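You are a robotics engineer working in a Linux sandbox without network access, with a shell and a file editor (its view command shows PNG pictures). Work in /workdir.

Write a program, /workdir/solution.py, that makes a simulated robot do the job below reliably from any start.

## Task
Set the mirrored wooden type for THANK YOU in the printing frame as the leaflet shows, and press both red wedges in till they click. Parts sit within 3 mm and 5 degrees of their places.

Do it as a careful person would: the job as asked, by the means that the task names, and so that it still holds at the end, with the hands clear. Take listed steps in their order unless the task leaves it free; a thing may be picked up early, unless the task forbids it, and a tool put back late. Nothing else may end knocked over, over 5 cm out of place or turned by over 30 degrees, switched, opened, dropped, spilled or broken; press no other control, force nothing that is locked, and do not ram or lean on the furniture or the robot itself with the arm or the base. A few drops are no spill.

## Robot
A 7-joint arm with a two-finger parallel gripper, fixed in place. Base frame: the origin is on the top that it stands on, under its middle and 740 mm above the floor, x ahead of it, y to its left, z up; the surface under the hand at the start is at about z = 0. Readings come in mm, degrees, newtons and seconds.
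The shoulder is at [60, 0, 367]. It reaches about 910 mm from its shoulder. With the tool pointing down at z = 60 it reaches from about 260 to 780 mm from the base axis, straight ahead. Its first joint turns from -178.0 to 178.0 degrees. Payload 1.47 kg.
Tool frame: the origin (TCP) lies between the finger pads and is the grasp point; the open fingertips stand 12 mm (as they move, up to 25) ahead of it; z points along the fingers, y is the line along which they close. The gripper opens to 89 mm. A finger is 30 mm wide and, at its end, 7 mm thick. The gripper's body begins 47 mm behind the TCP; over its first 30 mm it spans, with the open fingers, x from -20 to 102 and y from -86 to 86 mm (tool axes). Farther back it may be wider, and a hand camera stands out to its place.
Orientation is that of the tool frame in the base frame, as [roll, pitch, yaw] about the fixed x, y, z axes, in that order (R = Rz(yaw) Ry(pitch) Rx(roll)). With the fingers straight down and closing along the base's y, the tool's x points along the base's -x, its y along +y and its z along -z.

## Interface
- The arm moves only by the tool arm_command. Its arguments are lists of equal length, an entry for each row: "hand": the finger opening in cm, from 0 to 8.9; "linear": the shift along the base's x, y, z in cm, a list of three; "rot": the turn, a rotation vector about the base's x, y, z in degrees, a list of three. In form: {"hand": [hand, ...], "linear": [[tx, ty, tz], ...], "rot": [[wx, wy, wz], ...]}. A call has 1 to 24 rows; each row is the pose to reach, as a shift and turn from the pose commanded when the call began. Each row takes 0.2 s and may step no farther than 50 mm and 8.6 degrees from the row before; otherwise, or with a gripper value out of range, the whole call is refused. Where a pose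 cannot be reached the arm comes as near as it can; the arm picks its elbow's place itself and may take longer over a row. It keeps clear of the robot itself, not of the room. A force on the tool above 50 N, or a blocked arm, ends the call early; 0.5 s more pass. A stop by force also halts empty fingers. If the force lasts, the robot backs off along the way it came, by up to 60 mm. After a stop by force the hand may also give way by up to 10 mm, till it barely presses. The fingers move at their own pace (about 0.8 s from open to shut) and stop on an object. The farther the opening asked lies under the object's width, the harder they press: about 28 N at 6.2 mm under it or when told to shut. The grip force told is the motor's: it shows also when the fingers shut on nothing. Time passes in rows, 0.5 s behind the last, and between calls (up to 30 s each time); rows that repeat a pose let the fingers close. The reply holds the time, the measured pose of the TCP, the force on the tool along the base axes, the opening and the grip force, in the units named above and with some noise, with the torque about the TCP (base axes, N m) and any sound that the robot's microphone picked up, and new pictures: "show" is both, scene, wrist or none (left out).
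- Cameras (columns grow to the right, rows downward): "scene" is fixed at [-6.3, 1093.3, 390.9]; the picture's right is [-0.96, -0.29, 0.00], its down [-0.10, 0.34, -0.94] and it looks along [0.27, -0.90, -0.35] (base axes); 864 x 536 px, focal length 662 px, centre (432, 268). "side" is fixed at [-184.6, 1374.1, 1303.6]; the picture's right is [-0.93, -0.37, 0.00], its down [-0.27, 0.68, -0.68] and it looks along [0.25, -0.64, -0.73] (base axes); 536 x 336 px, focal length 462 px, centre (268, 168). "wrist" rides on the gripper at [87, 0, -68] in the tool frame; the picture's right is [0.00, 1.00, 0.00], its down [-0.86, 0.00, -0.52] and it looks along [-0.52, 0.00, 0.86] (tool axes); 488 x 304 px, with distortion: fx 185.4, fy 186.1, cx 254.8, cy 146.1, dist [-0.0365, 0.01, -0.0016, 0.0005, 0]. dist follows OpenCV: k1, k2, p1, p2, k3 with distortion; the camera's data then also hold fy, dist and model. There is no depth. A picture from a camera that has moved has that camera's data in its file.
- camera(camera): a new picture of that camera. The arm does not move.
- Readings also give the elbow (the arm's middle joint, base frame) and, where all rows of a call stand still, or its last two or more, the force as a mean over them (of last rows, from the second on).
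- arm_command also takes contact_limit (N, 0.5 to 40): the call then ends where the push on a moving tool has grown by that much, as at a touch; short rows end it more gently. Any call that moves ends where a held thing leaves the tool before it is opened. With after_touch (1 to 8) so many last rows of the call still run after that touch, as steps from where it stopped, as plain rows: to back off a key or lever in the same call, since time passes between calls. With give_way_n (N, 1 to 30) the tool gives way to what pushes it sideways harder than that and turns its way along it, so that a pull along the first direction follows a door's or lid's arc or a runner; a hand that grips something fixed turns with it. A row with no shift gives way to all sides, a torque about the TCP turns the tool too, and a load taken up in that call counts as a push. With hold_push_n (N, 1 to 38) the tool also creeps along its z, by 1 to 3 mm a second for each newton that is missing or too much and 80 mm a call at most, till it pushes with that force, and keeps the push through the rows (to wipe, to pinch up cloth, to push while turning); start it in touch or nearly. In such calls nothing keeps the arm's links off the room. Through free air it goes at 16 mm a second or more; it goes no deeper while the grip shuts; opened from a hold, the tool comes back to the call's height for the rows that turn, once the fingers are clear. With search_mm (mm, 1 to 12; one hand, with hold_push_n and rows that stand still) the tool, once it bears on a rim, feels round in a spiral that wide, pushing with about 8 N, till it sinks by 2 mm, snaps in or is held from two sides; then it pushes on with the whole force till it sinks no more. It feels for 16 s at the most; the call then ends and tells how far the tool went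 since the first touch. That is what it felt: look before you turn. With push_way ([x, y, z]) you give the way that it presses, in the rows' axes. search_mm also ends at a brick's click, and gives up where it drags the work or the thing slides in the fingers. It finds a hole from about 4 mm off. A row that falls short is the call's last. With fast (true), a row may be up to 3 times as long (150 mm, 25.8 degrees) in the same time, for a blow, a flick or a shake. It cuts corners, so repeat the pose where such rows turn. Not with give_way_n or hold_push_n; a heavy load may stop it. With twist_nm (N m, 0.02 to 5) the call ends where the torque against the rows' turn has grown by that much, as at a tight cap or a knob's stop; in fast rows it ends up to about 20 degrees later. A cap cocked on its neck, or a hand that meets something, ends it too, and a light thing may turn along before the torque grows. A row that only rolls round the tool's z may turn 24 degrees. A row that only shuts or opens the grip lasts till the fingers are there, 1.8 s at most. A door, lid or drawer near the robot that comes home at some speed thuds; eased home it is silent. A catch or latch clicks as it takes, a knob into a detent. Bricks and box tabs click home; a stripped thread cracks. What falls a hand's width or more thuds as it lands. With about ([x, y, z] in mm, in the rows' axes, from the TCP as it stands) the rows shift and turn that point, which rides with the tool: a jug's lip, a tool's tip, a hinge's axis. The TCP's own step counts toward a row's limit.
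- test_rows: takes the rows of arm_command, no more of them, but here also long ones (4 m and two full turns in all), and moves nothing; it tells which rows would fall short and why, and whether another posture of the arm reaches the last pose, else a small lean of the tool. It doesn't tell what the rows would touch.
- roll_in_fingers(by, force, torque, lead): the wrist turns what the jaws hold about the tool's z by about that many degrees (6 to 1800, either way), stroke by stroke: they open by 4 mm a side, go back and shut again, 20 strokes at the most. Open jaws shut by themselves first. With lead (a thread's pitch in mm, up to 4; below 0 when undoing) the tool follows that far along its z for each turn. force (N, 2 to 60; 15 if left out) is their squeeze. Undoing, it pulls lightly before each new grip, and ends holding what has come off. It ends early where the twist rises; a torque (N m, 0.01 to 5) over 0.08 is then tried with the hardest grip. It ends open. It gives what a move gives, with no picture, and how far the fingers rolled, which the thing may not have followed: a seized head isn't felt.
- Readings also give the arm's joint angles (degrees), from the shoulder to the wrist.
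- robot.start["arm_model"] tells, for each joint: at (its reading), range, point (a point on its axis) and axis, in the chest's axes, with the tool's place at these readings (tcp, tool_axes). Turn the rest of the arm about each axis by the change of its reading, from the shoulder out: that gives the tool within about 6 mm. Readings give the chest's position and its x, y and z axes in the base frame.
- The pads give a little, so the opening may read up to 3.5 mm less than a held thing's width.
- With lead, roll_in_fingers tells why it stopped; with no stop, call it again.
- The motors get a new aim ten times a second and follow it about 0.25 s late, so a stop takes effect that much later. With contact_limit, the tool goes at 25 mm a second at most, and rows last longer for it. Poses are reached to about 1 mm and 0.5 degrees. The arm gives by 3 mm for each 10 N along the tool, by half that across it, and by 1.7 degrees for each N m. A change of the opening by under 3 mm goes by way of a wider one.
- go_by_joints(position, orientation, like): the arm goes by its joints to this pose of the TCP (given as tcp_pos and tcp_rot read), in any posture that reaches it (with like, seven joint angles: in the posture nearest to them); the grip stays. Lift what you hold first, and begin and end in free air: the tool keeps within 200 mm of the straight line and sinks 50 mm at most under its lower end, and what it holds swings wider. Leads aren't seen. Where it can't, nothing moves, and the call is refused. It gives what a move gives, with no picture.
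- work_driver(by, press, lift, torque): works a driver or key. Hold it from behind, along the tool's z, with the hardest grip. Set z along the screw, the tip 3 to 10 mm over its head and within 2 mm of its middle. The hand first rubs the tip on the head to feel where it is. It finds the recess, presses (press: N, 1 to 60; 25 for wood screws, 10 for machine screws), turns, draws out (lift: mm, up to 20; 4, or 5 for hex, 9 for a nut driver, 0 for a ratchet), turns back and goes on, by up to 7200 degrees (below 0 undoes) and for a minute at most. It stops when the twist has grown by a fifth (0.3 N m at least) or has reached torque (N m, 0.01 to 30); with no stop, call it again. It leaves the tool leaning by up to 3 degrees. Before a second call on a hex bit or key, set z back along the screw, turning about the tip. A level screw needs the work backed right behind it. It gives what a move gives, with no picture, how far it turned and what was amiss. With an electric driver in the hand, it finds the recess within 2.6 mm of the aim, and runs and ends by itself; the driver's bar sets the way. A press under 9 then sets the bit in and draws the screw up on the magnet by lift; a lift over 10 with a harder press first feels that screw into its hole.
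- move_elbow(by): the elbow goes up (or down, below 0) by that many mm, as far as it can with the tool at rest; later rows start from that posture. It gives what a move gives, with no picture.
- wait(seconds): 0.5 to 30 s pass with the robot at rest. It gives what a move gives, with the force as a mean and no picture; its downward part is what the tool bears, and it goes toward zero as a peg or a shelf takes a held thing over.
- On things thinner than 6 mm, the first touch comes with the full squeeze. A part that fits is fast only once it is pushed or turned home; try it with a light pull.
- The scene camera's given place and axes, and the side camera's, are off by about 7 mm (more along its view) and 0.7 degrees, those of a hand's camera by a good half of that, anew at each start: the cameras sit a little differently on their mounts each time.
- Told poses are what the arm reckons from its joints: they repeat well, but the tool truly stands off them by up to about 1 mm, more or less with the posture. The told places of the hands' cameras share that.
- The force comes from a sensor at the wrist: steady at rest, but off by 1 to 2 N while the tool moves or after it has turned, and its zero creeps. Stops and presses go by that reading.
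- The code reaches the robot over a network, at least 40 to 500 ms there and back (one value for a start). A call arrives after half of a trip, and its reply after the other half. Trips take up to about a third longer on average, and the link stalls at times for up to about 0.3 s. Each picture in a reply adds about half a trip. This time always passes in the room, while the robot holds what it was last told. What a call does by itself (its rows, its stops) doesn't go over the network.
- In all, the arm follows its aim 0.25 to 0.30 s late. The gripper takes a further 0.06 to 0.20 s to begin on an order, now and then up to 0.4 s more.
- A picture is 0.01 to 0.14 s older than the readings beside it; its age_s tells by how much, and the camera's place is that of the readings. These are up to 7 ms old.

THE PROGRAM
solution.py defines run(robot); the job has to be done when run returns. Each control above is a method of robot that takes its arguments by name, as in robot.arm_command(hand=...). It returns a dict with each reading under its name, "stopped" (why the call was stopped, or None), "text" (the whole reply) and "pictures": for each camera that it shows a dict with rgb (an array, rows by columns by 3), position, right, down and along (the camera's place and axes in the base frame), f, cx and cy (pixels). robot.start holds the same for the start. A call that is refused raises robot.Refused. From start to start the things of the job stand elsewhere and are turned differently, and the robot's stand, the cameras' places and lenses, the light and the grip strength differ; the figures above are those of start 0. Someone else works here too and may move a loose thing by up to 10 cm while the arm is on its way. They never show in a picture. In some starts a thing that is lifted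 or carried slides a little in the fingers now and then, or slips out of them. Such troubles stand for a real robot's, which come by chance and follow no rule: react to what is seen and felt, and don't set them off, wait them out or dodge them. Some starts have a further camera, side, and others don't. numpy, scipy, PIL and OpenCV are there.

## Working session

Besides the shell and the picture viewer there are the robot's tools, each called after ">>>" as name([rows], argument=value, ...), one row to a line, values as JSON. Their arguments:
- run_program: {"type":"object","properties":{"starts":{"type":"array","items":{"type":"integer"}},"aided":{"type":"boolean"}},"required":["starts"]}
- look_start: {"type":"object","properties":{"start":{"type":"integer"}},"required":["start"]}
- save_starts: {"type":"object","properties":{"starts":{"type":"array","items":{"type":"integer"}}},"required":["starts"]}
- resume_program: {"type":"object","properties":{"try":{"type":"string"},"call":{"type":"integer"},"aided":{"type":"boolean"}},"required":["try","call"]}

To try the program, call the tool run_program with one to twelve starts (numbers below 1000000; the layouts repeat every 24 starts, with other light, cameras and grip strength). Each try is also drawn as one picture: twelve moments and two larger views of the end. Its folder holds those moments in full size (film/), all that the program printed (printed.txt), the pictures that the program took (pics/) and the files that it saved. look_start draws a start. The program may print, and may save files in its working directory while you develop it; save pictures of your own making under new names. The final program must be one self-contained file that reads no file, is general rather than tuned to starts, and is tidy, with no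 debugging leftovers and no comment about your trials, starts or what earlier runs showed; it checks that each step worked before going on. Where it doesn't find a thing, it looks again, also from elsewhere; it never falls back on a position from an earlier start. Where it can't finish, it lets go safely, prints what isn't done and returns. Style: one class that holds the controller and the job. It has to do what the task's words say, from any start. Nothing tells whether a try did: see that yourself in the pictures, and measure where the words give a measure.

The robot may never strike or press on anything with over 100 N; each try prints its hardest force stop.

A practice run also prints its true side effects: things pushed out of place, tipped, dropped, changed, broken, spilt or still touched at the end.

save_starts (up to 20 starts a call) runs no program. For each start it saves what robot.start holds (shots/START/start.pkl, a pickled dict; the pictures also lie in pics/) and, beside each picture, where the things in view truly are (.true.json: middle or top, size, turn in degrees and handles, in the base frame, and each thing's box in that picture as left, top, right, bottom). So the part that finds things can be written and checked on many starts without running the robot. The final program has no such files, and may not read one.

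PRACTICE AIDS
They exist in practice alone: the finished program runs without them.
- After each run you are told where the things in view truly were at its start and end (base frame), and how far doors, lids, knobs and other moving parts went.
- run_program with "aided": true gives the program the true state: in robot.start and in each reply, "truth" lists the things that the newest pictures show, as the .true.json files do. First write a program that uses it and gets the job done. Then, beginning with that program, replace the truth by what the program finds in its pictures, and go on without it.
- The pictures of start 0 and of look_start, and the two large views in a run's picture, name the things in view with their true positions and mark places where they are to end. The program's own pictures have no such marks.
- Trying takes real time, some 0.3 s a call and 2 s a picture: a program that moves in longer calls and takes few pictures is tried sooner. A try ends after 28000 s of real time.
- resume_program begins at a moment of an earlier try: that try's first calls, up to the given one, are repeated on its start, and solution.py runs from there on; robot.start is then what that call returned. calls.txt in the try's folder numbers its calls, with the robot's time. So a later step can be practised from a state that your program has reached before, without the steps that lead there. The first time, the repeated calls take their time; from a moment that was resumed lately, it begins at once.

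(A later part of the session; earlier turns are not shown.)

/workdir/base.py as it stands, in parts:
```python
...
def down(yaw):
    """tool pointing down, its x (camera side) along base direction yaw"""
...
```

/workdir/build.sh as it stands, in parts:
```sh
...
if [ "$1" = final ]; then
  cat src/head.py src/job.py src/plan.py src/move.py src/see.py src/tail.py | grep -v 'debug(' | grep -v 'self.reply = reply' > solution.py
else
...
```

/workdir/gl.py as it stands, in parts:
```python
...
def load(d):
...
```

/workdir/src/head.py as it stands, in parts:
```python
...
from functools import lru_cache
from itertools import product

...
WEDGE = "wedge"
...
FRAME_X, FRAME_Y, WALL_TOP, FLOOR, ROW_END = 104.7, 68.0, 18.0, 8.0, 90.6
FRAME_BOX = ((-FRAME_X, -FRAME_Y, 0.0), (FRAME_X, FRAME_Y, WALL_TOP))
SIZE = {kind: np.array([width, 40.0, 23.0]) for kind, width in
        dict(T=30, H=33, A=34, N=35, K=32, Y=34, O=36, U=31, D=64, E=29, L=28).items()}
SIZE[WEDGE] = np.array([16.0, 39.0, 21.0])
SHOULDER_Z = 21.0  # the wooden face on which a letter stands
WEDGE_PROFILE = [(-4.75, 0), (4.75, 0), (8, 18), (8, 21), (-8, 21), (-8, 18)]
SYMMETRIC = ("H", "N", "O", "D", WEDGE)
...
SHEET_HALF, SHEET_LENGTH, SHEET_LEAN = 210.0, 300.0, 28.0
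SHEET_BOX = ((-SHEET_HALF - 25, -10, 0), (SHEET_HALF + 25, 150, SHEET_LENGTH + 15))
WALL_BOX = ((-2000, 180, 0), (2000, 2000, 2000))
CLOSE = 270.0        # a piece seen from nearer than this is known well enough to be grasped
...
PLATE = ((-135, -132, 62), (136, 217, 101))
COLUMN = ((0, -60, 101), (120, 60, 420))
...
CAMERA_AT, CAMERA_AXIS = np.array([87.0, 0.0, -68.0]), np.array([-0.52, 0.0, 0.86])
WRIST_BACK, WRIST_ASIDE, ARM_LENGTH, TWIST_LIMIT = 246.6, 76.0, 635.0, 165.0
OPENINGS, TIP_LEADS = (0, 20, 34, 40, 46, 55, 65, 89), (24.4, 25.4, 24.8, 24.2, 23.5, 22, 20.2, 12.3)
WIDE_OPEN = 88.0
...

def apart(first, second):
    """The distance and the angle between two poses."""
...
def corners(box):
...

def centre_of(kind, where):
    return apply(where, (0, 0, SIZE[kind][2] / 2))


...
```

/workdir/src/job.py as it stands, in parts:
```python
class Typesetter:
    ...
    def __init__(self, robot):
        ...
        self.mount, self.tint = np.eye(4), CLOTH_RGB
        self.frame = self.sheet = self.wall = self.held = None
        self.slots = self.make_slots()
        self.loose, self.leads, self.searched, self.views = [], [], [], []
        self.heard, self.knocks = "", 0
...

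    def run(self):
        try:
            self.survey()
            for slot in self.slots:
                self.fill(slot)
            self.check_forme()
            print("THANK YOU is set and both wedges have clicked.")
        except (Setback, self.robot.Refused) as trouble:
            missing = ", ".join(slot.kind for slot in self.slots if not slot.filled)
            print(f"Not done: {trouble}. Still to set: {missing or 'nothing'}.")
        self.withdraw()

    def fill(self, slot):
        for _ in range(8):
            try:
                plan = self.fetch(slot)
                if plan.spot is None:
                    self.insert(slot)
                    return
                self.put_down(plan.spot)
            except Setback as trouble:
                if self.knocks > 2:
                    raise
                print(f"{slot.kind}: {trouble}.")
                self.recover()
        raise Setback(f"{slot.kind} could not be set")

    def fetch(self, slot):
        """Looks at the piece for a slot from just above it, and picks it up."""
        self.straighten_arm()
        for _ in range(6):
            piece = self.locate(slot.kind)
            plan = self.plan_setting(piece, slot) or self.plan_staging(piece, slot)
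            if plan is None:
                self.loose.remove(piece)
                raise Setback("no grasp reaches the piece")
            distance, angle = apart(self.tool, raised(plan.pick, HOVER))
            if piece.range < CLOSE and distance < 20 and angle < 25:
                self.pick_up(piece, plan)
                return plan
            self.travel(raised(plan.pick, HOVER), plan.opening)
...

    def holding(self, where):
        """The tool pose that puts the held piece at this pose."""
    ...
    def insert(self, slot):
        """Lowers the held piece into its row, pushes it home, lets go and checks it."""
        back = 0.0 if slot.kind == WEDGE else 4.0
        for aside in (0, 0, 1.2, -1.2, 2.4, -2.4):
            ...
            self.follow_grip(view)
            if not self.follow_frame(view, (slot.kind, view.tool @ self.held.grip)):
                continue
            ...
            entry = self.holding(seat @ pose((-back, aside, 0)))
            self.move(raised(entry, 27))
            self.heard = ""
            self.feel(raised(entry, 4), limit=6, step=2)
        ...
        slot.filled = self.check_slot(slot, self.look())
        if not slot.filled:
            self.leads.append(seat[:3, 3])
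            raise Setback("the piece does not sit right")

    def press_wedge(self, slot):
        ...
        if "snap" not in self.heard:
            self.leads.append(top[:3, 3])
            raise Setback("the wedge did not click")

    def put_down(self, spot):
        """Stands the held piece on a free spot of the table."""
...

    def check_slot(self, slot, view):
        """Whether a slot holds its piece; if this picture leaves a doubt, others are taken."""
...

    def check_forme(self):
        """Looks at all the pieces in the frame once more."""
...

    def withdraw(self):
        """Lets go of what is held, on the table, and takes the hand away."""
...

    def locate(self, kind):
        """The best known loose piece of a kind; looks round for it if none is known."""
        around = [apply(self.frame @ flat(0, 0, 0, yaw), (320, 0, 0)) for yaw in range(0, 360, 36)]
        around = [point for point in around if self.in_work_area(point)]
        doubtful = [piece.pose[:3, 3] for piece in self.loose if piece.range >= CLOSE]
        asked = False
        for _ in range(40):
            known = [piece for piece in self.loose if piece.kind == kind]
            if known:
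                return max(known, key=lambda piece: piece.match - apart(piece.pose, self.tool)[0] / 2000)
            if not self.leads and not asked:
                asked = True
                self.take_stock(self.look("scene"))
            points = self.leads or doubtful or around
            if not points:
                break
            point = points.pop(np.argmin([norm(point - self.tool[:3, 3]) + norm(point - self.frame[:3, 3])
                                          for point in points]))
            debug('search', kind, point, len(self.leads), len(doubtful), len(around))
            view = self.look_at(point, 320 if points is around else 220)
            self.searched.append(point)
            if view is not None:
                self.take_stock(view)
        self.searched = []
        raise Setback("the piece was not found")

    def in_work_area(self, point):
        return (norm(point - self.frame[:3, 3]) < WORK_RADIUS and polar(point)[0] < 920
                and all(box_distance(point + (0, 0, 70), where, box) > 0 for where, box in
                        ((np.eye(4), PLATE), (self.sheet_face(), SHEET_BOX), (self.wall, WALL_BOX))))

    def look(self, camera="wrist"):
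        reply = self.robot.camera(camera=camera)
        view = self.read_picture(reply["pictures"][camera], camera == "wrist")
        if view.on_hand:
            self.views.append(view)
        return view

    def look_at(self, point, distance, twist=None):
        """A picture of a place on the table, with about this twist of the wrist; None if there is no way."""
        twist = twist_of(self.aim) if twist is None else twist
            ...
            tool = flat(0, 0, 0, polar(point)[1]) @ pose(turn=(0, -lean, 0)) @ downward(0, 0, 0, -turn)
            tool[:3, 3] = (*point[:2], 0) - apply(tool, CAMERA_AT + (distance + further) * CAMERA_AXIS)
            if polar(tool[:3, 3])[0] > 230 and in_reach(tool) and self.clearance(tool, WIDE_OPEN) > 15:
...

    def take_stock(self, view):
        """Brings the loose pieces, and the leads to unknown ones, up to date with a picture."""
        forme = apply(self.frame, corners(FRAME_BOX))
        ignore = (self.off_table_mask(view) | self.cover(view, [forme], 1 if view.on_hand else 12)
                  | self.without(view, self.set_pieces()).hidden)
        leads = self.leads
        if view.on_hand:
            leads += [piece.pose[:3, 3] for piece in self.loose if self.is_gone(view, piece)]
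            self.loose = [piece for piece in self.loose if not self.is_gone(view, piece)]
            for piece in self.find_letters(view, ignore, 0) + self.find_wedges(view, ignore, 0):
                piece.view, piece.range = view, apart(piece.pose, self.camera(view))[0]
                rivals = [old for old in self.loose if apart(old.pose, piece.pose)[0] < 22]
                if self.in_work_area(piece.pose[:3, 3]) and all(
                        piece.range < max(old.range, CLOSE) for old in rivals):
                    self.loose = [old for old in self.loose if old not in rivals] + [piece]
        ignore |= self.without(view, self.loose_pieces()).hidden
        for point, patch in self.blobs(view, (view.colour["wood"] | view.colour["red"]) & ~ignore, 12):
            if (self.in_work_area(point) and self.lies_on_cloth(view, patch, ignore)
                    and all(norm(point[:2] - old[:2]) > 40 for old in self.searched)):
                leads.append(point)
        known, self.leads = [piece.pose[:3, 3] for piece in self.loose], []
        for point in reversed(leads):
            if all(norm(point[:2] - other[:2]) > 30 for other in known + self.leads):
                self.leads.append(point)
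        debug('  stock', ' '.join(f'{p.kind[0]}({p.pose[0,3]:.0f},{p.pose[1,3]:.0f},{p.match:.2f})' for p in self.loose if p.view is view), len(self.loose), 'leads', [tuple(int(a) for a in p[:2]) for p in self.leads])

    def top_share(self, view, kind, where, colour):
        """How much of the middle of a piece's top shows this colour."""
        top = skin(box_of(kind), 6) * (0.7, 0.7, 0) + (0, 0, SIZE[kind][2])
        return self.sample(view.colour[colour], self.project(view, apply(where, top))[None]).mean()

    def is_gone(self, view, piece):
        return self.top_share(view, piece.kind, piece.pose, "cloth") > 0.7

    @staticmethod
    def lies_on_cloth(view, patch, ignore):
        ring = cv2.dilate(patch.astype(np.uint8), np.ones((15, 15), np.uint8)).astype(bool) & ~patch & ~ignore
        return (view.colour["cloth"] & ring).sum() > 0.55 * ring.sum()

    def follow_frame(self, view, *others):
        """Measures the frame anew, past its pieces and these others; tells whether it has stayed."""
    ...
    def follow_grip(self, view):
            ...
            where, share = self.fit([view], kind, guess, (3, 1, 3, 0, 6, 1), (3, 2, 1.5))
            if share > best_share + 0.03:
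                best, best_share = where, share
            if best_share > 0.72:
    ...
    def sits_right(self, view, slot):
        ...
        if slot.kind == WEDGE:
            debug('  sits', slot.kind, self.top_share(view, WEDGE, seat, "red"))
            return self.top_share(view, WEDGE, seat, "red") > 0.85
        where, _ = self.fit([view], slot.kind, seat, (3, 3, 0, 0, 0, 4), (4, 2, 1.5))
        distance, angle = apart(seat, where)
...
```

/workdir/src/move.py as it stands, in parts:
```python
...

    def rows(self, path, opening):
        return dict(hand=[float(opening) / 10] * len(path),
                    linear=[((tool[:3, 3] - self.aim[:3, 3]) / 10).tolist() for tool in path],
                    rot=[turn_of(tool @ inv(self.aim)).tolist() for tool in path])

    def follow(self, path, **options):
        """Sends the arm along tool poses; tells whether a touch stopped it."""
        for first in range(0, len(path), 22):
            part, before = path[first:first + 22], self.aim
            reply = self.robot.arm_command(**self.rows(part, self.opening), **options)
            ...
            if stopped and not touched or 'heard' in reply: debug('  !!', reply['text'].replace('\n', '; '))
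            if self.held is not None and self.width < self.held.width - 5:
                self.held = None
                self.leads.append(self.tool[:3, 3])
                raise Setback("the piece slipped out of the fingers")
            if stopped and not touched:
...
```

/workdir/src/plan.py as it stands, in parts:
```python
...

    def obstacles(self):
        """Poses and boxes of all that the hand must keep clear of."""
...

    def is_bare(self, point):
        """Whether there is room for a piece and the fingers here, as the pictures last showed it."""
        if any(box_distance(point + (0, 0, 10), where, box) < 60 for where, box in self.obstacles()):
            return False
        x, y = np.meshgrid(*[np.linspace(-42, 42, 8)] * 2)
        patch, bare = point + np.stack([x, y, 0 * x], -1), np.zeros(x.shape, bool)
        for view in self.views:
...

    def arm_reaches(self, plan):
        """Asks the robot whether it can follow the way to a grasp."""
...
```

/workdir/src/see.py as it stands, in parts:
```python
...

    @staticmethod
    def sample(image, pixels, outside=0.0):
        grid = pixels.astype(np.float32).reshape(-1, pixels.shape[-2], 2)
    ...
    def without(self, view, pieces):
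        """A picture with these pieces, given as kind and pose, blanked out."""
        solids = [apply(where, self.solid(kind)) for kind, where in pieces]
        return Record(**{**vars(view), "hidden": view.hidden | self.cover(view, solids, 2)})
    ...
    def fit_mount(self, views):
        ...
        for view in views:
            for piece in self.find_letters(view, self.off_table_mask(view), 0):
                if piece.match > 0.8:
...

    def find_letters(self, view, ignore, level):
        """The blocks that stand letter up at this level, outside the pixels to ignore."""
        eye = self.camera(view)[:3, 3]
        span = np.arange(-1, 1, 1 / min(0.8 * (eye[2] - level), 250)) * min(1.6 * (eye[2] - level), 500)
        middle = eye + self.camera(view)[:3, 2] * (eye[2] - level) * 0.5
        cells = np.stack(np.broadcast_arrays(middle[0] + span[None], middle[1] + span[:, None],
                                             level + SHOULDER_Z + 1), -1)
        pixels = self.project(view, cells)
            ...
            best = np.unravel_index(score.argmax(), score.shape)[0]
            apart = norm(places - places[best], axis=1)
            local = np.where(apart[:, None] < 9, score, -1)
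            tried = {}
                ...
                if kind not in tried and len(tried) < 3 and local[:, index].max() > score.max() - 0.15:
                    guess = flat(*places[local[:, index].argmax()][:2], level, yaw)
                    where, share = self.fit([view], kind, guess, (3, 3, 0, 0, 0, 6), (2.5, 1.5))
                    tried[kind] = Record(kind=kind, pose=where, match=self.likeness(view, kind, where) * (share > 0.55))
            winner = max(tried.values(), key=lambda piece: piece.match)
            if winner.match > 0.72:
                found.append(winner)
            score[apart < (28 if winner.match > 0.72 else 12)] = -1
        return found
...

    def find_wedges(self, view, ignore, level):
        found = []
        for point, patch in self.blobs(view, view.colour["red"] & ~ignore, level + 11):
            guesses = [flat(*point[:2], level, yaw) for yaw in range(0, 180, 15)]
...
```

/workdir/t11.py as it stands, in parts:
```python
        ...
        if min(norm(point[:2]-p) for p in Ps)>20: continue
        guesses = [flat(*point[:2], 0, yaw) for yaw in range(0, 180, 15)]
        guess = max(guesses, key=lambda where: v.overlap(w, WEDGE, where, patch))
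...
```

View /workdir/v/a.png

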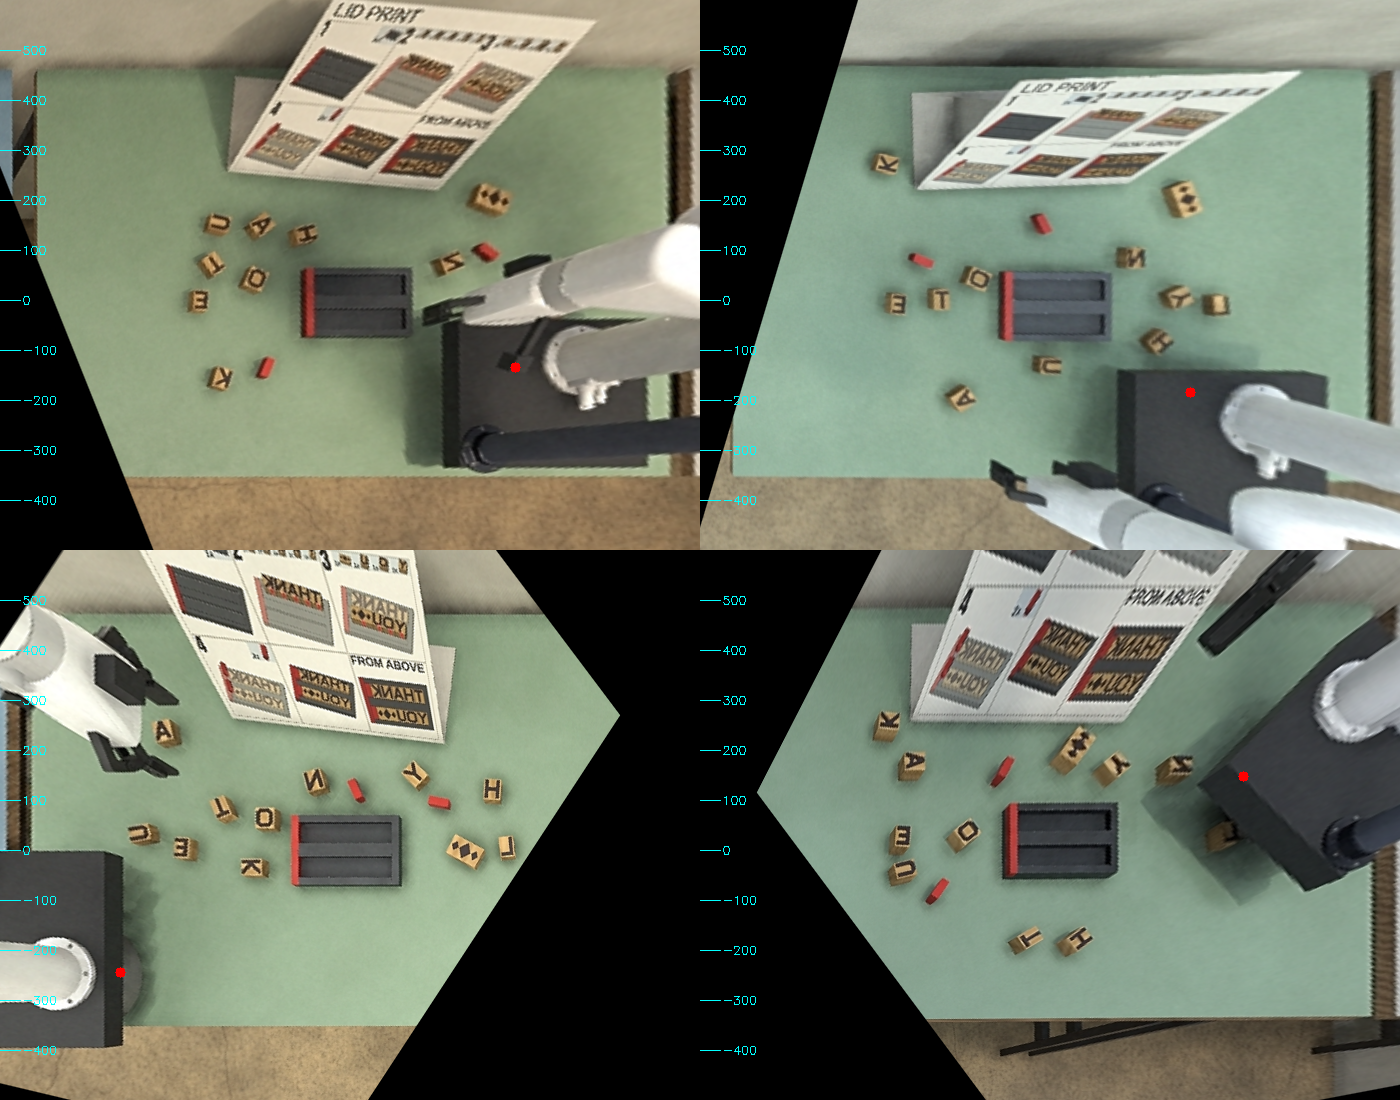

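```bash
cd /workdir && cp -r src src_010 && python3 - <<'E'
from sub import *
# ---------------- head
sub('src/head.py',[
("FRAME_BOX = ((-FRAME_X, -FRAME_Y, 0.0), (FRAME_X, FRAME_Y, WALL_TOP))\n",
"""FRAME_BOX = ((-FRAME_X, -FRAME_Y, 0.0), (FRAME_X, FRAME_Y, WALL_TOP))
RED_BAR = ((-FRAME_X, -FRAME_Y, 0.0), (-ROW_END, FRAME_Y, WALL_TOP))
FRAME_PARTS = [RED_BAR, ((ROW_END, -FRAME_Y, 0.0), FRAME_BOX[1]), (FRAME_BOX[0], (FRAME_X, FRAME_Y, FLOOR))] + [
    ((-FRAME_X, near, 0.0), (FRAME_X, far, WALL_TOP)) for near, far in ((-FRAME_Y, -54), (-13, 13), (54, FRAME_Y))]
"""),
("((-SHEET_HALF - 25, -10, 0), (SHEET_HALF + 25, 150, SHEET_LENGTH + 15))","((-SHEET_HALF - 20, -10, 0), (SHEET_HALF + 20, 150, SHEET_LENGTH + 15))"),
("76.0, 635.0, 165.0","76.0, 642.0, 165.0"),
("def apart(first, second):",'''def backed(tool, distance):
    """A tool pose moved upward, square to the line along which the fingers close."""
    way = (0, 0, 1) - tool[:3, 1] * tool[2, 1]
    return pose(distance * way / norm(way)) @ tool


def apart(first, second):'''),
("""def centre_of(kind, where):
    return apply(where, (0, 0, SIZE[kind][2] / 2))
""",'''def solid_of(kind):
    if kind == WEDGE:
        return np.array([(x, y, z) for x, z in WEDGE_PROFILE for y in (-19.5, 19.5)], float)
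    return corners(box_of(kind))


@lru_cache(maxsize=None)
def surface_of(kind):
    """The middles of small cells on a piece's faces, from the piece's centre, and their normals."""
    size, cells = SIZE[kind] - (0, 0, kind != WEDGE), []
    for axis, sign in product(range(3), (1, -1)):
        ticks = [[sign / 2] if other == axis else (np.arange(count) + 0.5) / count - 0.5
                 for other, count in enumerate(np.round(size / 3.5))]
        cells += [(size * cell, sign * np.eye(3)[axis]) for cell in product(*ticks)]
    points, normals = np.moveaxis(np.array(cells), 1, 0)
    if kind == WEDGE:
        half, height = np.transpose(WEDGE_PROFILE[1:4])
        points[:, 0] *= np.interp(points[:, 2] + size[2] / 2, height, half / half[-1])
    return points, normals


def centre_of(piece):
    return apply(piece.pose, (0, 0, SIZE[piece.kind][2] / 2))
'''),
("""        self.frame = self.sheet = self.wall = self.held = None
""","""        self.frame = self.sheet = self.wall = self.held = None
        self.astray = None  # the kind of the piece in work, from its pick until it is set or found again
"""),
])
# ---------------- see
between('src/see.py',"    @staticmethod\n    def solid(kind):","    def find_wedges","")
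sub('src/see.py',[("self.solid(kind)","solid_of(kind)"),
("winner = max(tried.values()","winner = max(tried.values()"),
("""            apart = norm(places - places[best], axis=1)
            local = np.where(apart[:, None] < 9, score, -1)""","""            gaps = norm(places - places[best], axis=1)
            local = np.where(gaps[:, None] < 9, score, -1)"""),
("score[apart < (28","score[gaps < (28"),
])
open('src/see.py','a').write('''
    # ------------------------------------------------------------------ finding a piece that lies anyhow

    def relief(self, point):
        """A plan round a point, in 1 mm cells, of how high the known things stand."""
        span = np.arange(-120.0, 121.0)
        cells = np.stack(np.broadcast_arrays(point[0] + span[None], point[1] + span[:, None], 0.0), -1)
        heights = np.zeros(cells.shape[:2], np.float32)
        for where, box in self.things_on_table():
            low, high = np.sort(apply(where, box)[:, 2])
            inside = box_distance(cells + (0, 0, (low + high) / 2), where, box) < -1
            heights[inside] = np.maximum(heights[inside], high)
        return heights

    def evidence(self, view, kind, point, heights):
        """What a picture says for or against body and letter, and above which height it sees."""
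        colour = view.colour["red" if kind == WEDGE else "wood"]
        known = self.known_mask(view, kind == WEDGE)
        dark = view.colour["forme"] & ~view.colour["wood"]
        dull = known | self.cover(view, [apply(self.frame, corners(FRAME_BOX))])
        body, ink = [cv2.GaussianBlur(np.float32(np.where(shown, np.where(alike, 0.2, 1), -1) * ~view.hidden),
                                      (0, 0), 0.8) for shown, alike in ((colour, known), (dark, dull))]
        sight = self.camera(view)[:3, 3] - (*point[:2], 20)
        sight /= norm(sight)
        cells = np.stack(np.meshgrid(*[np.arange(len(heights))] * 2), -1)
        horizon = np.max([self.sample(heights, cells + sight[:2] * step) - sight[2] * step
                          for step in range(0, 45, 3)], axis=0)
        return Record(view=view, body=body, ink=ink, sight=sight, horizon=horizon)

    def find_pose(self, kind, views, point):
        """The pose near a point that best explains pictures from several sides, and how well (at most 1)."""
        heights = self.relief(point)
        clues = [self.evidence(view, kind, point, heights) for view in views]
        points, normals = surface_of(kind)
        inked = np.zeros(len(points), bool)
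        if kind != WEDGE:
            inked = (normals[:, 2] > 0) & (self.wood_share(kind, points[None, :, 0], points[None, :, 1])[0] < 0.5)

        def rate(centres, turns):
            places = centres[:, None] + points @ turns.transpose(0, 2, 1)
            cells = places[..., :2] - point[:2] + len(heights) // 2
            total, area = -len(clues) * (places[..., 2] < self.sample(heights, cells) - 2).sum(1), 1.0
            for clue in clues:
                pixels = self.project(clue.view, places)
                says = np.where(inked, self.sample(clue.ink, pixels), self.sample(clue.body, pixels))
                weight = np.maximum(clue.sight @ turns @ normals.T, 0) * (
                    places[..., 2] > self.sample(clue.horizon, cells) - 2)
                total, area = total + (weight * says).sum(1), area + weight.sum(1)
            return total, total / area

        span = np.arange(-45, 46, 3.0)
        grid = np.stack(np.meshgrid(point[0] + span, point[1] + span, np.arange(9, 55, 3.0)), -1).reshape(31, -1, 3)
        votes = sum(self.sample(cv2.GaussianBlur(np.maximum(clue.body, clue.ink * (kind != WEDGE)), (0, 0), 7),
                                self.project(clue.view, grid)) for clue in clues)
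        chance = np.random.default_rng(0)
        turns = Rotation.from_quat(chance.normal(size=(2500, 4))).as_matrix()
        centres = grid.reshape(-1, 3)[votes.argmax()] + chance.normal(0, 3, (len(turns), 3))
        flips = Rotation.create_group("D4").as_matrix()
        for round_, kept in enumerate((100, 80, 60, 40, 40, 30, 20, 20, 10, 10, 5, 5, 5, 5)):
            best = np.argsort(-rate(centres, turns)[0])[:kept]
            spread = 0.82 ** round_ * chance.normal(size=(kept, 16, 6)) * (np.arange(16) > 0)[:, None]
            tweaks = Rotation.from_rotvec(0.2 * spread[..., 3:].reshape(-1, 3)).as_matrix().reshape(kept, 16, 3, 3)
            if round_ % 3 == 2:
                tweaks[:, -len(flips):], spread[:, -len(flips):] = flips, 0
            centres, turns = centres[best, None] + 3 * spread[..., :3], turns[best, None] @ tweaks
            scores = rate(centres.reshape(-1, 3), turns.reshape(-1, 3, 3))[0].reshape(kept, -1)
            centres, turns = centres[range(kept), scores.argmax(1)], turns[range(kept), scores.argmax(1)]
        scores, qualities = rate(centres, turns)
        where = pose(centres[scores.argmax()])
        where[:3, :3] = turns[scores.argmax()]
        return where @ pose((0, 0, -(SIZE[kind][2] - (kind != WEDGE)) / 2)), qualities[scores.argmax()]
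''')
# ---------------- move
sub('src/move.py',[
("""    def rows(self, path, opening):
        return dict(hand=[float(opening) / 10] * len(path),
                    linear=[((tool[:3, 3] - self.aim[:3, 3]) / 10).tolist() for tool in path],
                    rot=[turn_of(tool @ inv(self.aim)).tolist() for tool in path])
""","""    def rows(self, path, opening):
        turns = [np.zeros(3)]
        for tool in path:
            short = turn_of(tool @ inv(self.aim))
            long = short * (1 - 360 / max(norm(short), 1e-6))
            turns.append(long if norm(long - turns[-1]) < norm(short - turns[-1]) else short)
        return dict(hand=[float(opening) / 10] * len(path), rot=np.array(turns[1:]).tolist(),
                    linear=[((tool[:3, 3] - self.aim[:3, 3]) / 10).tolist() for tool in path])
"""),
("""            if self.held is not None and self.width < self.held.width - 5:
                self.held = None
                self.leads.append(self.tool[:3, 3])
""","""            if self.held is not None and (self.width < self.held.width - 5 or "left the tool" in stopped):
                self.held = None
                self.leads.append((before[:3, 3] + 2 * self.tool[:3, 3]) / 3)
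"""),
])
# ---------------- plan
between('src/plan.py',"    def obstacles(self):","    def is_bare",'''    def things_on_table(self, but=None):
        """Poses and boxes of the frame's parts and of the pieces, but for one."""
        pieces = self.set_pieces() + [(piece.kind, piece.pose) for piece in self.loose if piece is not but]
        return [(self.frame, box) for box in FRAME_PARTS] + [(where, box_of(kind)) for kind, where in pieces]

    def obstacles(self, but=None):
        """Poses and boxes of all that the hand must keep clear of."""
        things = [(np.eye(4), np.array(PLATE) + [[-4], [4]]), (np.eye(4), COLUMN)]
        if self.frame is not None:
            things += [(self.sheet_face(), SHEET_BOX), (self.wall, WALL_BOX)] + self.things_on_table(but)
        return things

    def clearance(self, tool, opening, load=None, but=None):
        """How near the hand, with any load, comes to anything: 20 at the most."""
        points = hand_skin(round(opening))
        if load is not None:
            points = np.concatenate([points, apply(load.grip, skin(box_of(load.kind), 10))])
        points = apply(tool, points)
        room, low, high = min(20.0, points[:, 2].min()), points.min(0) - 20, points.max(0) + 20
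        for where, box in self.obstacles(but):
            bounds = apply(where, corners(box))
            if (bounds.max(0) > low).all() and (bounds.min(0) < high).all():
                near = points[points[:, 2] < bounds[:, 2].max() + 20]
                room = box_distance(near, where, box).min(initial=room)
        return room

    def best_opening(self, pick, width):
        """The opening that leaves the fingers the most room round a piece, and that room."""
        openings = [min(width + extra, WIDE_OPEN) for extra in (16, 10, 26)]
        rooms = [min(self.clearance(backed(pick, up), opening) for up in (0, 15, HOVER)) for opening in openings]
        best = np.argmax(np.minimum(rooms, 6))
        return openings[best], rooms[best]

    def setting_grasps(self, piece, slot):
        """Upright grasps across a piece's length, with which it can go straight into its slot."""
        width, length, _ = SIZE[piece.kind]
        seat, plans = self.frame @ slot.place, []
        flips = (0, 180) if piece.kind in SYMMETRIC else (0,)
        for flip, side in product(flips if tilt_of(piece.pose) < 5 else (), (180, 0)):
            hold = downward(min(0, width / 2 - 18), 0, TIP_HEIGHT + tip_lead(length), side)
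            pick, put = piece.pose @ flat(0, 0, 0, flip) @ hold, seat @ hold
            if in_reach(pick) and in_reach(put) and self.clearance(raised(put, 20), length + 10, but=piece) > 5:
                opening, room = self.best_opening(pick, length)
                turning = abs(twist_of(pick) - twist_of(self.aim)) + abs(twist_of(put) - twist_of(pick))
                strain = max(abs(twist_of(pick)), abs(twist_of(put)), 130) - 130
                if room > 1.2 and self.clearance(pick, length, but=piece) > 0.8:
                    plans.append(Record(pick=pick, grip=inv(hold), opening=opening, width=length, put=None,
                                        cost=turning / 100 + strain / 10 + (side == 0) - min(room, 6)))
        return sorted(plans, key=lambda plan: plan.cost)

    def plan_setting(self, piece, slot):
        plans = self.setting_grasps(piece, slot)
        return next((plan for plan in plans if self.arm_reaches(plan.pick, plan.opening)), None)

    def plan_staging(self, piece, slot):
        """A grasp and a free spot from which the piece is easier to take: upright if that can be done."""
        spots, (x, y, z) = self.free_spots(centre_of(piece)), np.eye(3)
        for ups in ((z,), (x, -x, y, -y), (-z,)):
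            for plan in islice(self.any_grasps(piece, ups), 40):
                if self.arm_reaches(plan.pick, plan.opening):
                    plan.put = self.plan_put(piece, plan, spots, slot)
                    if plan.put is not None:
                        return plan
        return None

    def any_grasps(self, piece, ups):
        """Grasps of a piece as it lies that let it be stood with one of these of its axes up."""
        def effort(option):
            axis, _, lean, skew, tip = option
            return abs(lean) + 1.5 * abs(skew) + 2.5 * abs(tip) + 30 * (piece.kind == WEDGE and axis == 0)

        centre, slack = centre_of(piece), (0, 15, -15)
        options = product(range(3), (1, -1), range(-35, 61, 5), slack, slack)
        for axis, sign, lean, skew, tip in sorted(options, key=effort):
            across = sign * piece.pose[:3, axis]
            if abs(across[2]) > 0.75:
                continue
            side = np.cross(across, (0, 0, -1)) / np.hypot(*across[:2])
            square = pose(centre)
            square[:3, :3] = np.stack([side, across, np.cross(side, across)], 1)
            square = square @ pose(turn=(0, lean, 0)) @ pose((0, 0, -tip_lead(SIZE[piece.kind][axis])))
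            amiss = flat(*centre, skew) @ pose(turn=tip * side) @ pose(-centre)
            for up in ups:
                if self.leans_to_stand(piece.kind, inv(square) @ piece.pose, up) and in_reach(amiss @ square):
                    plan = self.fit_fingers(piece, square, amiss, axis, up)
                    if plan is not None:
                        yield plan

    @staticmethod
    def leans_to_stand(kind, grip, up):
        """The tool's lean at which a held piece stands with this axis up, and the lean for letting go.

        A piece may be let go on an edge where it is sure to settle. None if the hand can't lean so far.
        """
        x, y, z = grip[:3, :3] @ up
        lean, settling = np.degrees(np.arctan2(x, -z)), 22 if up[2] and kind != WEDGE else 8
        eased = lean - np.clip(lean - np.clip(lean, -20, 45), -settling, settling)
        return (lean, eased) if abs(y) < 0.3 and -31 < eased < max(51, min(lean, 61)) else None

    def fit_fingers(self, piece, square, amiss, axis, up):
        """Shifts a grasp until the fingers have room, both now and when the piece is stood down."""
        width, height = SIZE[piece.kind][axis], SIZE[piece.kind][2]
        if self.clearance(backed(amiss @ square, 14), width + 10, but=piece) < -4:
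            return None
        points, normals = surface_of(piece.kind)
        face = points[normals[:, axis] > 0] + (0, 0, height / 2)
        for lift, aside in sorted(product((0, 3, 6, 10, 14), (0, 5, -5, 11, -11)), key=norm):
            tool = backed(square, lift) @ pose((aside, 0, 0))
            pick, grip = amiss @ tool, inv(tool) @ piece.pose
            x, _, z = apply(grip, face).T
            put = self.standing(piece.kind, grip, (0, 0, 0), 0, self.leans_to_stand(piece.kind, grip, up)[1])
            if (((np.abs(x) < 15) & (z < tip_lead(width))).mean() > 0.25
                    and apply(put, hand_skin(round(width)))[:, 2].min() > 3.5
                    and self.clearance(pick, width, but=piece) > 1.5 and in_reach(pick)):
                opening, room = self.best_opening(pick, width)
                if room > 2:
                    return Record(pick=pick, grip=grip, opening=opening, width=width, up=up)
        return None

    @staticmethod
    def standing(kind, grip, point, twist, lean):
        """The tool pose, with this twist and lean, at which a held piece touches the table at a point."""
        tool = downward(0, 0, 0, polar(point)[1] - twist) @ pose(turn=(0, lean, 0))
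        solid = apply(tool @ grip, solid_of(kind))
        return pose(point - np.r_[solid.mean(0)[:2], solid[:, 2].min()]) @ tool

    def plan_put(self, piece, plan, spots, slot=None):
        """A tool pose that stands a grasped piece on a spot; with a slot, one that helps on the way there."""
        lean, eased = self.leans_to_stand(piece.kind, plan.grip, plan.up) or (0, 0)
        before, refusals = twist_of(plan.pick), 0
        twists = sorted(range(-150, 151, 15), key=lambda twist: abs(twist - before) + abs(twist * eased) / 25)
        for point, twist in product(spots, twists):
            put = self.standing(piece.kind, plan.grip, point, twist, eased)
            stood = Record(kind=piece.kind, pose=self.standing(piece.kind, plan.grip, point, twist, lean) @ plan.grip)
            if in_reach(put) and self.clearance(put, min(plan.width + 16, WIDE_OPEN), but=piece) > 3 and (
                    slot is None or self.is_handy(stood, piece, slot)):
                if self.arm_reaches(put, plan.width):
                    return put
                refusals += 1
                if refusals > 8:
                    break
        return None

    def is_handy(self, stood, piece, slot):
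        """Whether a piece stood like this can be set, or else be rolled over toward or away from the base."""
        if tilt_of(stood.pose) < 45:
            return bool(self.setting_grasps(stood, slot))
        centre = centre_of(stood)
        radius, bearing = polar(centre)
        outward = (flat(0, 0, 0, -bearing) @ stood.pose)[0, 2 if tilt_of(stood.pose) < 135 else 0]
        return (abs(outward) > 0.94 and 400 < radius < 570 and norm(centre - centre_of(piece)) > 15 and all(
            self.clearance(downward(*centre[:2], 45, bearing) @ pose(turn=(0, lean, 0)), 60, but=piece) > 5
            for lean in (-25, 50)))

    def free_spots(self, near):
        """Points on the bare table, the nearest first, and none whose way from here crosses the frame."""
        def way(point):
            over_frame = box_distance(np.linspace(near, point, 12) * (1, 1, 0), self.frame, FRAME_BOX) < 0
            return norm(point - near) + 0.3 * norm(point - self.frame[:3, 3]) + 30 * over_frame.sum()

        bearing = polar(self.frame[:3, 3])[1]
        points = [from_polar(radius, bearing + np.degrees(aside / radius), 0)
                  for radius in range(330, 671, 42) for aside in range(-420, 421, 42)]
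        return list(islice(filter(self.is_bare, sorted(points, key=way)), 25))

''')
sub('src/plan.py',[
("""        if any(box_distance(point + (0, 0, 10), where, box) < 60 for where, box in self.obstacles()):
            return False
        x, y = np.meshgrid(*[np.linspace(-42, 42, 8)] * 2)
""","""        if not self.in_work_area(point) or any(
                box_distance(point + (0, 0, 10), where, box) < 55 for where, box in self.obstacles()):
            return False
        x, y = np.meshgrid(*[np.linspace(-38, 38, 8)] * 2)
"""),])
between('src/plan.py',"    def arm_reaches",None,'''    def arm_reaches(self, tool, opening):
        """Asks the robot whether it can follow the way to a tool pose."""
        path = self.route(backed(tool, HOVER), opening)
        if path is None:
            return False
        path = path[::-1][::len(path) // 20 + 1][::-1] + [tool]
        text = self.robot.test_rows(**self.rows(path, opening))["text"]
        if "every row" not in text: debug('  test', tool[:3, 3], twist_of(tool), text[:200])
        return "fall short" not in text

''')
sub('src/head.py',[("from itertools import product","from itertools import islice, product")])
# ---------------- job
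between('src/job.py',"    def run(self):","    def holding(self",'''    def run(self):
        letters, wedges = self.slots[:-2], self.slots[-2:]
        try:
            self.survey()
            for again in (False, True, True):
                for slot in letters:
                    if not slot.filled:
                        self.astray = slot.kind if again else None
                        self.fill(slot)
                if self.check_forme(letters):
                    break
            else:
                raise Setback("the rows are not as the leaflet shows")
            for slot in wedges:
                self.fill(slot)
            if not self.check_forme(self.slots):
                raise Setback("a piece has left its place")
            print("THANK YOU is set and both wedges have clicked.")
        except (Setback, self.robot.Refused) as trouble:
            missing = ", ".join(slot.kind for slot in self.slots if not slot.filled)
            print(f"Not done: {trouble}. Still to set: {missing or 'nothing'}.")
        self.withdraw()

    def fill(self, slot):
        """Brings a piece into its slot, by way of the table where it has to be taken up anew."""
        troubles = []
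        for _ in range(16):
            try:
                if self.astray:
                    self.recover()
                plan = self.fetch(slot)
                if plan.put is None:
                    return self.insert(slot)
                self.put_down(plan.put)
            except Setback as trouble:
                print(f"{slot.kind}: {trouble}.")
                troubles.append(str(trouble))
                if self.knocks > 2 or troubles.count(str(trouble)) > 4:
                    break
        raise Setback(f"{slot.kind} could not be set")

    def fetch(self, slot):
        """Looks at the piece for a slot from just above it, and picks it up."""
        for _ in range(6):
            self.straighten_arm()
            piece = self.locate(slot.kind)
            plan = self.plan_setting(piece, slot) or self.plan_staging(piece, slot)
            if plan is None:
                self.forget(piece)
                raise Setback("no grasp reaches the piece")
            distance, angle = apart(self.tool, backed(plan.pick, HOVER))
            if piece.range > CLOSE or distance > 20 or angle > 25:
                self.travel(backed(plan.pick, HOVER), plan.opening)
                self.take_stock(self.look())
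                if piece not in self.loose:
                    plan = self.follow_piece(piece, plan)
                    if plan is None:
                        continue
                elif piece.range > CLOSE:
                    self.forget(piece)
                    continue
            self.pick_up(plan)
            return plan
        raise Setback("the piece is not where it was seen")

    def follow_piece(self, old, plan):
        """The same plan for a piece that was measured anew; None unless it lies much as it was seen."""
        for piece, flip in product(self.loose, (0, 180) if old.kind in SYMMETRIC else (0,)):
            where = piece.pose @ flat(0, 0, 0, flip)
            if piece.kind == old.kind and piece.range < CLOSE and max(apart(where, old.pose)) < 4:
                pick = where @ inv(old.pose) @ plan.pick
                opening, room = self.best_opening(pick, plan.width)
                if room > 1.2:
                    return Record(**{**vars(plan), "piece": piece, "pick": pick, "opening": opening})
        return None

    def pick_up(self, plan):
        piece = plan.piece
        debug('pick', piece.kind, centre_of(piece), yaw_of(piece.pose), 'tilt', tilt_of(piece.pose), piece.match, 'open', plan.opening, 'twist', twist_of(plan.pick), 'z', plan.pick[:3, 2] * 100, 'stage', plan.put is not None and plan.up)
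        self.loose.remove(piece)
        self.astray = piece.kind
        self.move(backed(plan.pick, 30), plan.opening)
        if self.feel(plan.pick, limit=6, step=3):
            raise Setback("a finger met something on the way down")
        self.set_fingers(plan.width - 10)
        if not -4.5 < self.width - plan.width < (2.5 if plan.put is None else 8):
            raise Setback("the fingers did not close on the piece")
        grip = plan.grip.copy()
        grip[[0, 2], 3] = (inv(self.tool) @ plan.pick @ plan.grip)[[0, 2], 3]
        self.held = Record(kind=piece.kind, grip=grip, width=min(self.width, plan.width))
        self.move(raised(self.aim, max(LIFT - apply(piece.pose, solid_of(piece.kind))[:, 2].min(), 20)))

''')
between('src/job.py',"        back = 0.0 if slot.kind","            if not self.follow_frame(view, (slot.kind, view.tool",'''        for further, aside in ((0, 0), (0, 0), (0, 1.2), (0, -1.2), (5, 0), (0, 2.4), (0, -2.4), (9, 0)):
            back = 0.3 * further if slot.kind == WEDGE else 4 + further
            above = self.holding(self.frame @ slot.place @ pose((-back, 0, LIFT - FLOOR)))
            # A wedge is looked at from where the red bar is not behind it.
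            self.travel(above @ pose((-22 * (slot.kind == WEDGE), 0, 0)))
            view = self.look()
            self.follow_grip(view)
''')
sub('src/job.py',[
("""            self.move(raised(entry, 27))
""","""            self.travel(raised(entry, 27))
"""),
("""        if not slot.filled:
            self.leads.append(seat[:3, 3])
            raise Setback("the piece does not sit right")
""","""        if not slot.filled:
            raise Setback("the piece does not sit right")
        self.astray = None
"""),
("""            self.leads.append(top[:3, 3])
""",""),
])
between('src/job.py',"    def put_down(self","    def check_slot",'''    def put_down(self, put):
        """Stands the held piece on the table, from this tool pose."""
        debug('put down', (put @ self.held.grip)[:3, 3], 'twist', twist_of(put), 'z', put[:3, 2] * 100, 'tilt', tilt_of(put @ self.held.grip))
        self.travel(raised(put, LIFT))
        self.move(raised(put, 25))
        self.feel(raised(put, -5), limit=3.5, step=2)
        debug('  down', (inv(put) @ self.tool)[:3, 3], self.tool[2, 3] - put[2, 3], self.force)
        self.release(16)
        self.move(raised(self.aim, HOVER))

    def release(self, extra=10):
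        width, self.held = self.held.width, None
        self.set_fingers(min(width + extra, WIDE_OPEN))

    def recover(self):
        """Gets the hand empty and up into free air, and looks for the piece in work from there."""
        if self.held is None and self.opening < self.width - 2:
            self.set_fingers(min(self.width + 10, WIDE_OPEN))
        if self.aim[2, 3] < 80:
            self.move(backed(self.aim, 80 - self.aim[2, 3]))
        if self.held is not None:
            self.put_aside()
        self.searched = []
        self.leads.append(apply(self.tool, (0, 0, 20)))
        self.take_stock(self.look())

    def put_aside(self):
        """Stands the held piece on the nearest free spot, on whichever face is lowest."""
        piece = Record(kind=self.held.kind, pose=self.tool @ self.held.grip)
        up = max(np.r_[np.eye(3), -np.eye(3)], key=lambda axis: piece.pose[2, :3] @ axis)
        put = self.plan_put(piece, Record(pick=self.aim, grip=self.held.grip, width=self.held.width, up=up),
                            self.free_spots(centre_of(piece)))
        if put is None:
            raise Setback("there is no free spot for the piece")
        self.put_down(put)

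''')
between('src/job.py',"    def check_forme","    def withdraw",'''    def check_forme(self, slots):
        """Looks at the pieces in these slots once more; tells whether all sit right."""
        view = self.look_at(self.frame[:3, 3], 200)
        for slot in slots:
            slot.filled = self.check_slot(slot, view)
        return all(slot.filled for slot in slots)

''')
between('src/job.py',"    def locate(self","    def in_work_area",'''    def locate(self, kind):
        """The best known loose piece of a kind; looks round for it if none is known."""
        around = [apply(self.frame @ flat(0, 0, 0, yaw), (320, 0, 0)) for yaw in range(0, 360, 36)]
        around = [self.frame[:3, 3]] + [point for point in around if self.in_work_area(point)]
        doubtful = [centre_of(piece) for piece in self.loose if piece.range > CLOSE]
        asked = False
        for _ in range(40):
            known = [piece for piece in self.loose if piece.kind == kind]
            if known and self.astray != WEDGE:
                return max(known, key=lambda piece: piece.examined + piece.match
                           - apart(piece.pose, self.tool)[0] / 2000)
            if not self.leads and not asked:
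                asked = True
                self.take_stock(self.look("scene"))
            points = self.leads or doubtful or around
            if not points:
                break
            point = points.pop(np.argmin([2 * norm(point - self.tool[:3, 3]) + norm(point - self.frame[:3, 3])
                                          for point in points]))
            debug('search', kind, point, len(self.leads), len(doubtful), len(around))
            view = self.look_at(point, 320 if points is around else 220)
            self.searched.append(point)
            if view is not None:
                self.take_stock(view)
                for stray in self.strays(view, kind == WEDGE):
                    if self.astray and not self.has_found(kind) and norm(stray[:2] - point[:2]) < 60:
                        self.examine(kind, stray)
        self.astray = kind
        raise Setback("the piece was not found")

    def has_found(self, kind):
        return kind != WEDGE and any(piece.kind == kind and piece.range < CLOSE for piece in self.loose)

    def examine(self, kind, point):
        """Looks at an unknown thing from four sides, to see if it is this piece and how it lies."""
        views = []
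        for twist in np.array([135, 45, -45, -135]) * (np.sign(twist_of(self.aim)) or 1):
            view = self.look_at(point, 240, twist, np.array([-0.7, 0.0, 0.7]))
            if view is not None:
                views.append(view)
                self.take_stock(view)
                if self.has_found(kind):
                    return
        if len(views) > 1:
            where, quality = self.find_pose(kind, views, point)
            debug('examined', kind, point, 'views', len(self.views), len(views), '->', apply(where, (0, 0, SIZE[kind][2] / 2)), 'up', where[2, :3] * 100, 'yaw', yaw_of(where), 'q', quality)
            if quality > 0.4:
                if tilt_of(where) < 7 and abs(where[2, 3]) < 3:
                    where = flat(*where[:2, 3], 0, yaw_of(where))
                self.loose.append(Record(kind=kind, pose=where, match=quality, range=0.0, examined=True))
                self.astray = None

    def forget(self, piece):
        self.loose.remove(piece)
        self.leads.append(centre_of(piece))
        if piece.examined:
            self.astray = piece.kind

''')
sub('src/job.py',[
("def look_at(self, point, distance, twist=None):","def look_at(self, point, distance, twist=None, sight=CAMERA_AXIS):"),
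("(distance + further) * CAMERA_AXIS)","(distance + further) * sight)"),
])
between('src/job.py',"    def take_stock","    def follow_frame",'''    def take_stock(self, view):
        """Brings the loose pieces, and the leads to unknown ones, up to date with a picture."""
        if view.on_hand:
            for piece in [piece for piece in self.loose if self.is_gone(view, piece)]:
                self.forget(piece)
            ignore = (self.off_table_mask(view) | self.without(view, self.set_pieces()).hidden
                      | self.cover(view, [apply(self.frame, corners(FRAME_BOX))], 1))
            # One picture doesn't tell whether a wedge that has been handled still stands upright.
            wedges = self.find_wedges(view, ignore) if self.astray != WEDGE else []
            for piece in self.find_letters(view, ignore) + wedges:
                piece.range, piece.examined = apart(piece.pose, self.camera(view))[0], False
                rivals = [old for old in self.loose if norm(centre_of(old) - centre_of(piece)) < 22]
                if self.in_work_area(centre_of(piece)) and all(
                        piece.range < max(old.range, CLOSE) and not old.examined for old in rivals):
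                    self.loose = [old for old in self.loose if old not in rivals] + [piece]
                    debug('  saw', piece.kind, piece.pose[:2, 3], piece.match)
        leads = self.leads + [point for point in self.strays(view, False) + self.strays(view, True)
                              if all(norm(point[:2] - old[:2]) > 40 for old in self.searched)]
        known, self.leads = [centre_of(piece) for piece in self.loose], []
        for point in reversed(leads):
            if all(norm(point[:2] - other[:2]) > 22 for other in known + self.leads):
                self.leads.append(point)
        debug('  stock', len(self.loose), 'leads', [tuple(int(a) for a in p[:2]) for p in self.leads])

    def known_mask(self, view, red):
        """The pixels of the known things that are red, or else of those that are wooden."""
        solids = [apply(where, solid_of(kind)) for kind, where in self.set_pieces() + self.loose_pieces()
                  if (kind == WEDGE) == red]
        return self.cover(view, solids + [apply(self.frame, corners(RED_BAR))] * red, 2)

    def strays(self, view, red):
        """Places where a picture shows something red, or else wooden, that is not known."""
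        frame = self.cover(view, [apply(self.frame, corners(FRAME_BOX))], 1 if view.on_hand else 12)
        ignore = self.off_table_mask(view) | self.known_mask(view, red) | frame * (not view.on_hand)
        beside = ~(ignore | frame | self.known_mask(view, not red))
        found = []
        for point, patch in self.blobs(view, view.colour["red" if red else "wood"] & ~ignore, 12):
            ring = cv2.dilate(patch.astype(np.uint8), np.ones((15, 15), np.uint8)).astype(bool) & ~patch & beside
            if self.in_work_area(point) and (
                    (patch & frame).any() or (view.colour["cloth"] & ring).sum() > 0.5 * ring.sum()):
                found.append(point)
        return found

    def share_of(self, view, colour, points):
        return self.sample(view.colour[colour], self.project(view, points)[None]).mean()

    def is_gone(self, view, piece):
        core = 0.6 * surface_of(piece.kind)[0] @ piece.pose[:3, :3].T + centre_of(piece)
        return self.share_of(view, "cloth", core) > 0.65

''')
sub('src/job.py',[
("""            debug('  sits', slot.kind, self.top_share(view, WEDGE, seat, "red"))
            return self.top_share(view, WEDGE, seat, "red") > 0.85
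""","""            top = apply(seat, skin(box_of(WEDGE), 6) * (0.7, 0.7, 0) + (0, 0, SIZE[WEDGE][2]))
            debug('  sits', slot.kind, self.share_of(view, "red", top))
            return self.share_of(view, "red", top) > 0.85
"""),
("""            if share > best_share + 0.03:
""","""            if share > best_share + 0.03 and apart(where, guess)[0] < 5:
"""),
])
sub('src/plan.py',[("plans.append(Record(pick=pick, grip=inv(hold), opening=opening, width=length, put=None,\n                                        cost=","plans.append(Record(piece=piece, pick=pick, grip=inv(hold), opening=opening, width=length,\n                                        put=None, cost="),
("return Record(pick=pick, grip=grip, opening=opening, width=width, up=up)","return Record(piece=piece, pick=pick, grip=grip, opening=opening, width=width, up=up)")])
sub('src/see.py',[
("self.find_letters(view, self.off_table_mask(view), 0)","self.find_letters(view, self.off_table_mask(view))"),
("def find_letters(self, view, ignore, level):","def find_letters(self, view, ignore):"),
("letter up at this level, outside","letter up on the table, outside"),
("min(0.8 * (eye[2] - level), 250)) * min(1.6 * (eye[2] - level), 500)","min(0.8 * eye[2], 250)) * min(1.6 * eye[2], 500)"),
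("* (eye[2] - level) * 0.5","* eye[2] * 0.5"),
("level + SHOULDER_Z + 1","SHOULDER_Z + 1"),
("[:2], level, yaw)","[:2], 0, yaw)"),
("def find_wedges(self, view, ignore, level):","def find_wedges(self, view, ignore):"),
("~ignore, level + 11)","~ignore, 11)"),
])
E
./build.sh; grep -n "level" src/*.py | head
```

```text
1283 solution.py
src/plan.py:92:        level = pose(turn=np.cross(start[:3, 2], (0, 0, 1)) / max(np.sin(np.radians(tilt_of(start))), 1e-6)
src/plan.py:102:                spot = flat(*point, yaw_of(level) + polar(point)[1] - bearing + turn)
src/see.py:53:    def on_level(self, view, pixel, z):
src/see.py:229:                points = np.array([self.on_level(view, pixel, SIZE["T"][2]) for view, pixel in seen])
src/see.py:242:        """For each colour, a plan of the level z: +1 where the pictures show it, -1 where not."""
src/see.py:322:    def find_letters(self, view, ignore, level):
src/see.py:323:        """The blocks that stand letter up at this level, outside the pixels to ignore."""
src/see.py:325:        span = np.arange(-1, 1, 1 / min(0.8 * (eye[2] - level), 250)) * min(1.6 * (eye[2] - level), 500)
src/see.py:326:        middle = eye + self.camera(view)[:3, 2] * (eye[2] - level) * 0.5
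src/see.py:328:                                             level + SHOULDER_Z + 1), -1)Traceback (most recent call last):
  File "<stdin>", line 3, in <module>
  File "/workdir/sub.py", line 4, in sub
    assert a in s,(f,a)
           ^^^^^^
AssertionError: ('src/head.py', '        self.frame = self.sheet = self.wall = self.held = None\n')
```

```bash
cd /workdir && grep -n "self.wall = self.held" src/*.py; diff -r src src_010 && echo same; tail -5 src/head.py; ls -t /tmp/bash_jobs.$UID | head -3; d=$(ls -t /tmp/bash_jobs.$UID | sed -n 2p); ls -la /tmp/bash_jobs.$UID/$d
```

```text
src/job.py:8:        self.frame = self.sheet = self.wall = self.held = None
same

class Setback(Exception):
    """A step did not work."""


506a8beff6de
total 12
drwx------ 3 agent agent 4096 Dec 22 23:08 .
drwxrwxrwt 4 root  root  4096 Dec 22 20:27 ..
drwx------ 2 agent agent 4096 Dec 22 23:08 506a8beff6de
```

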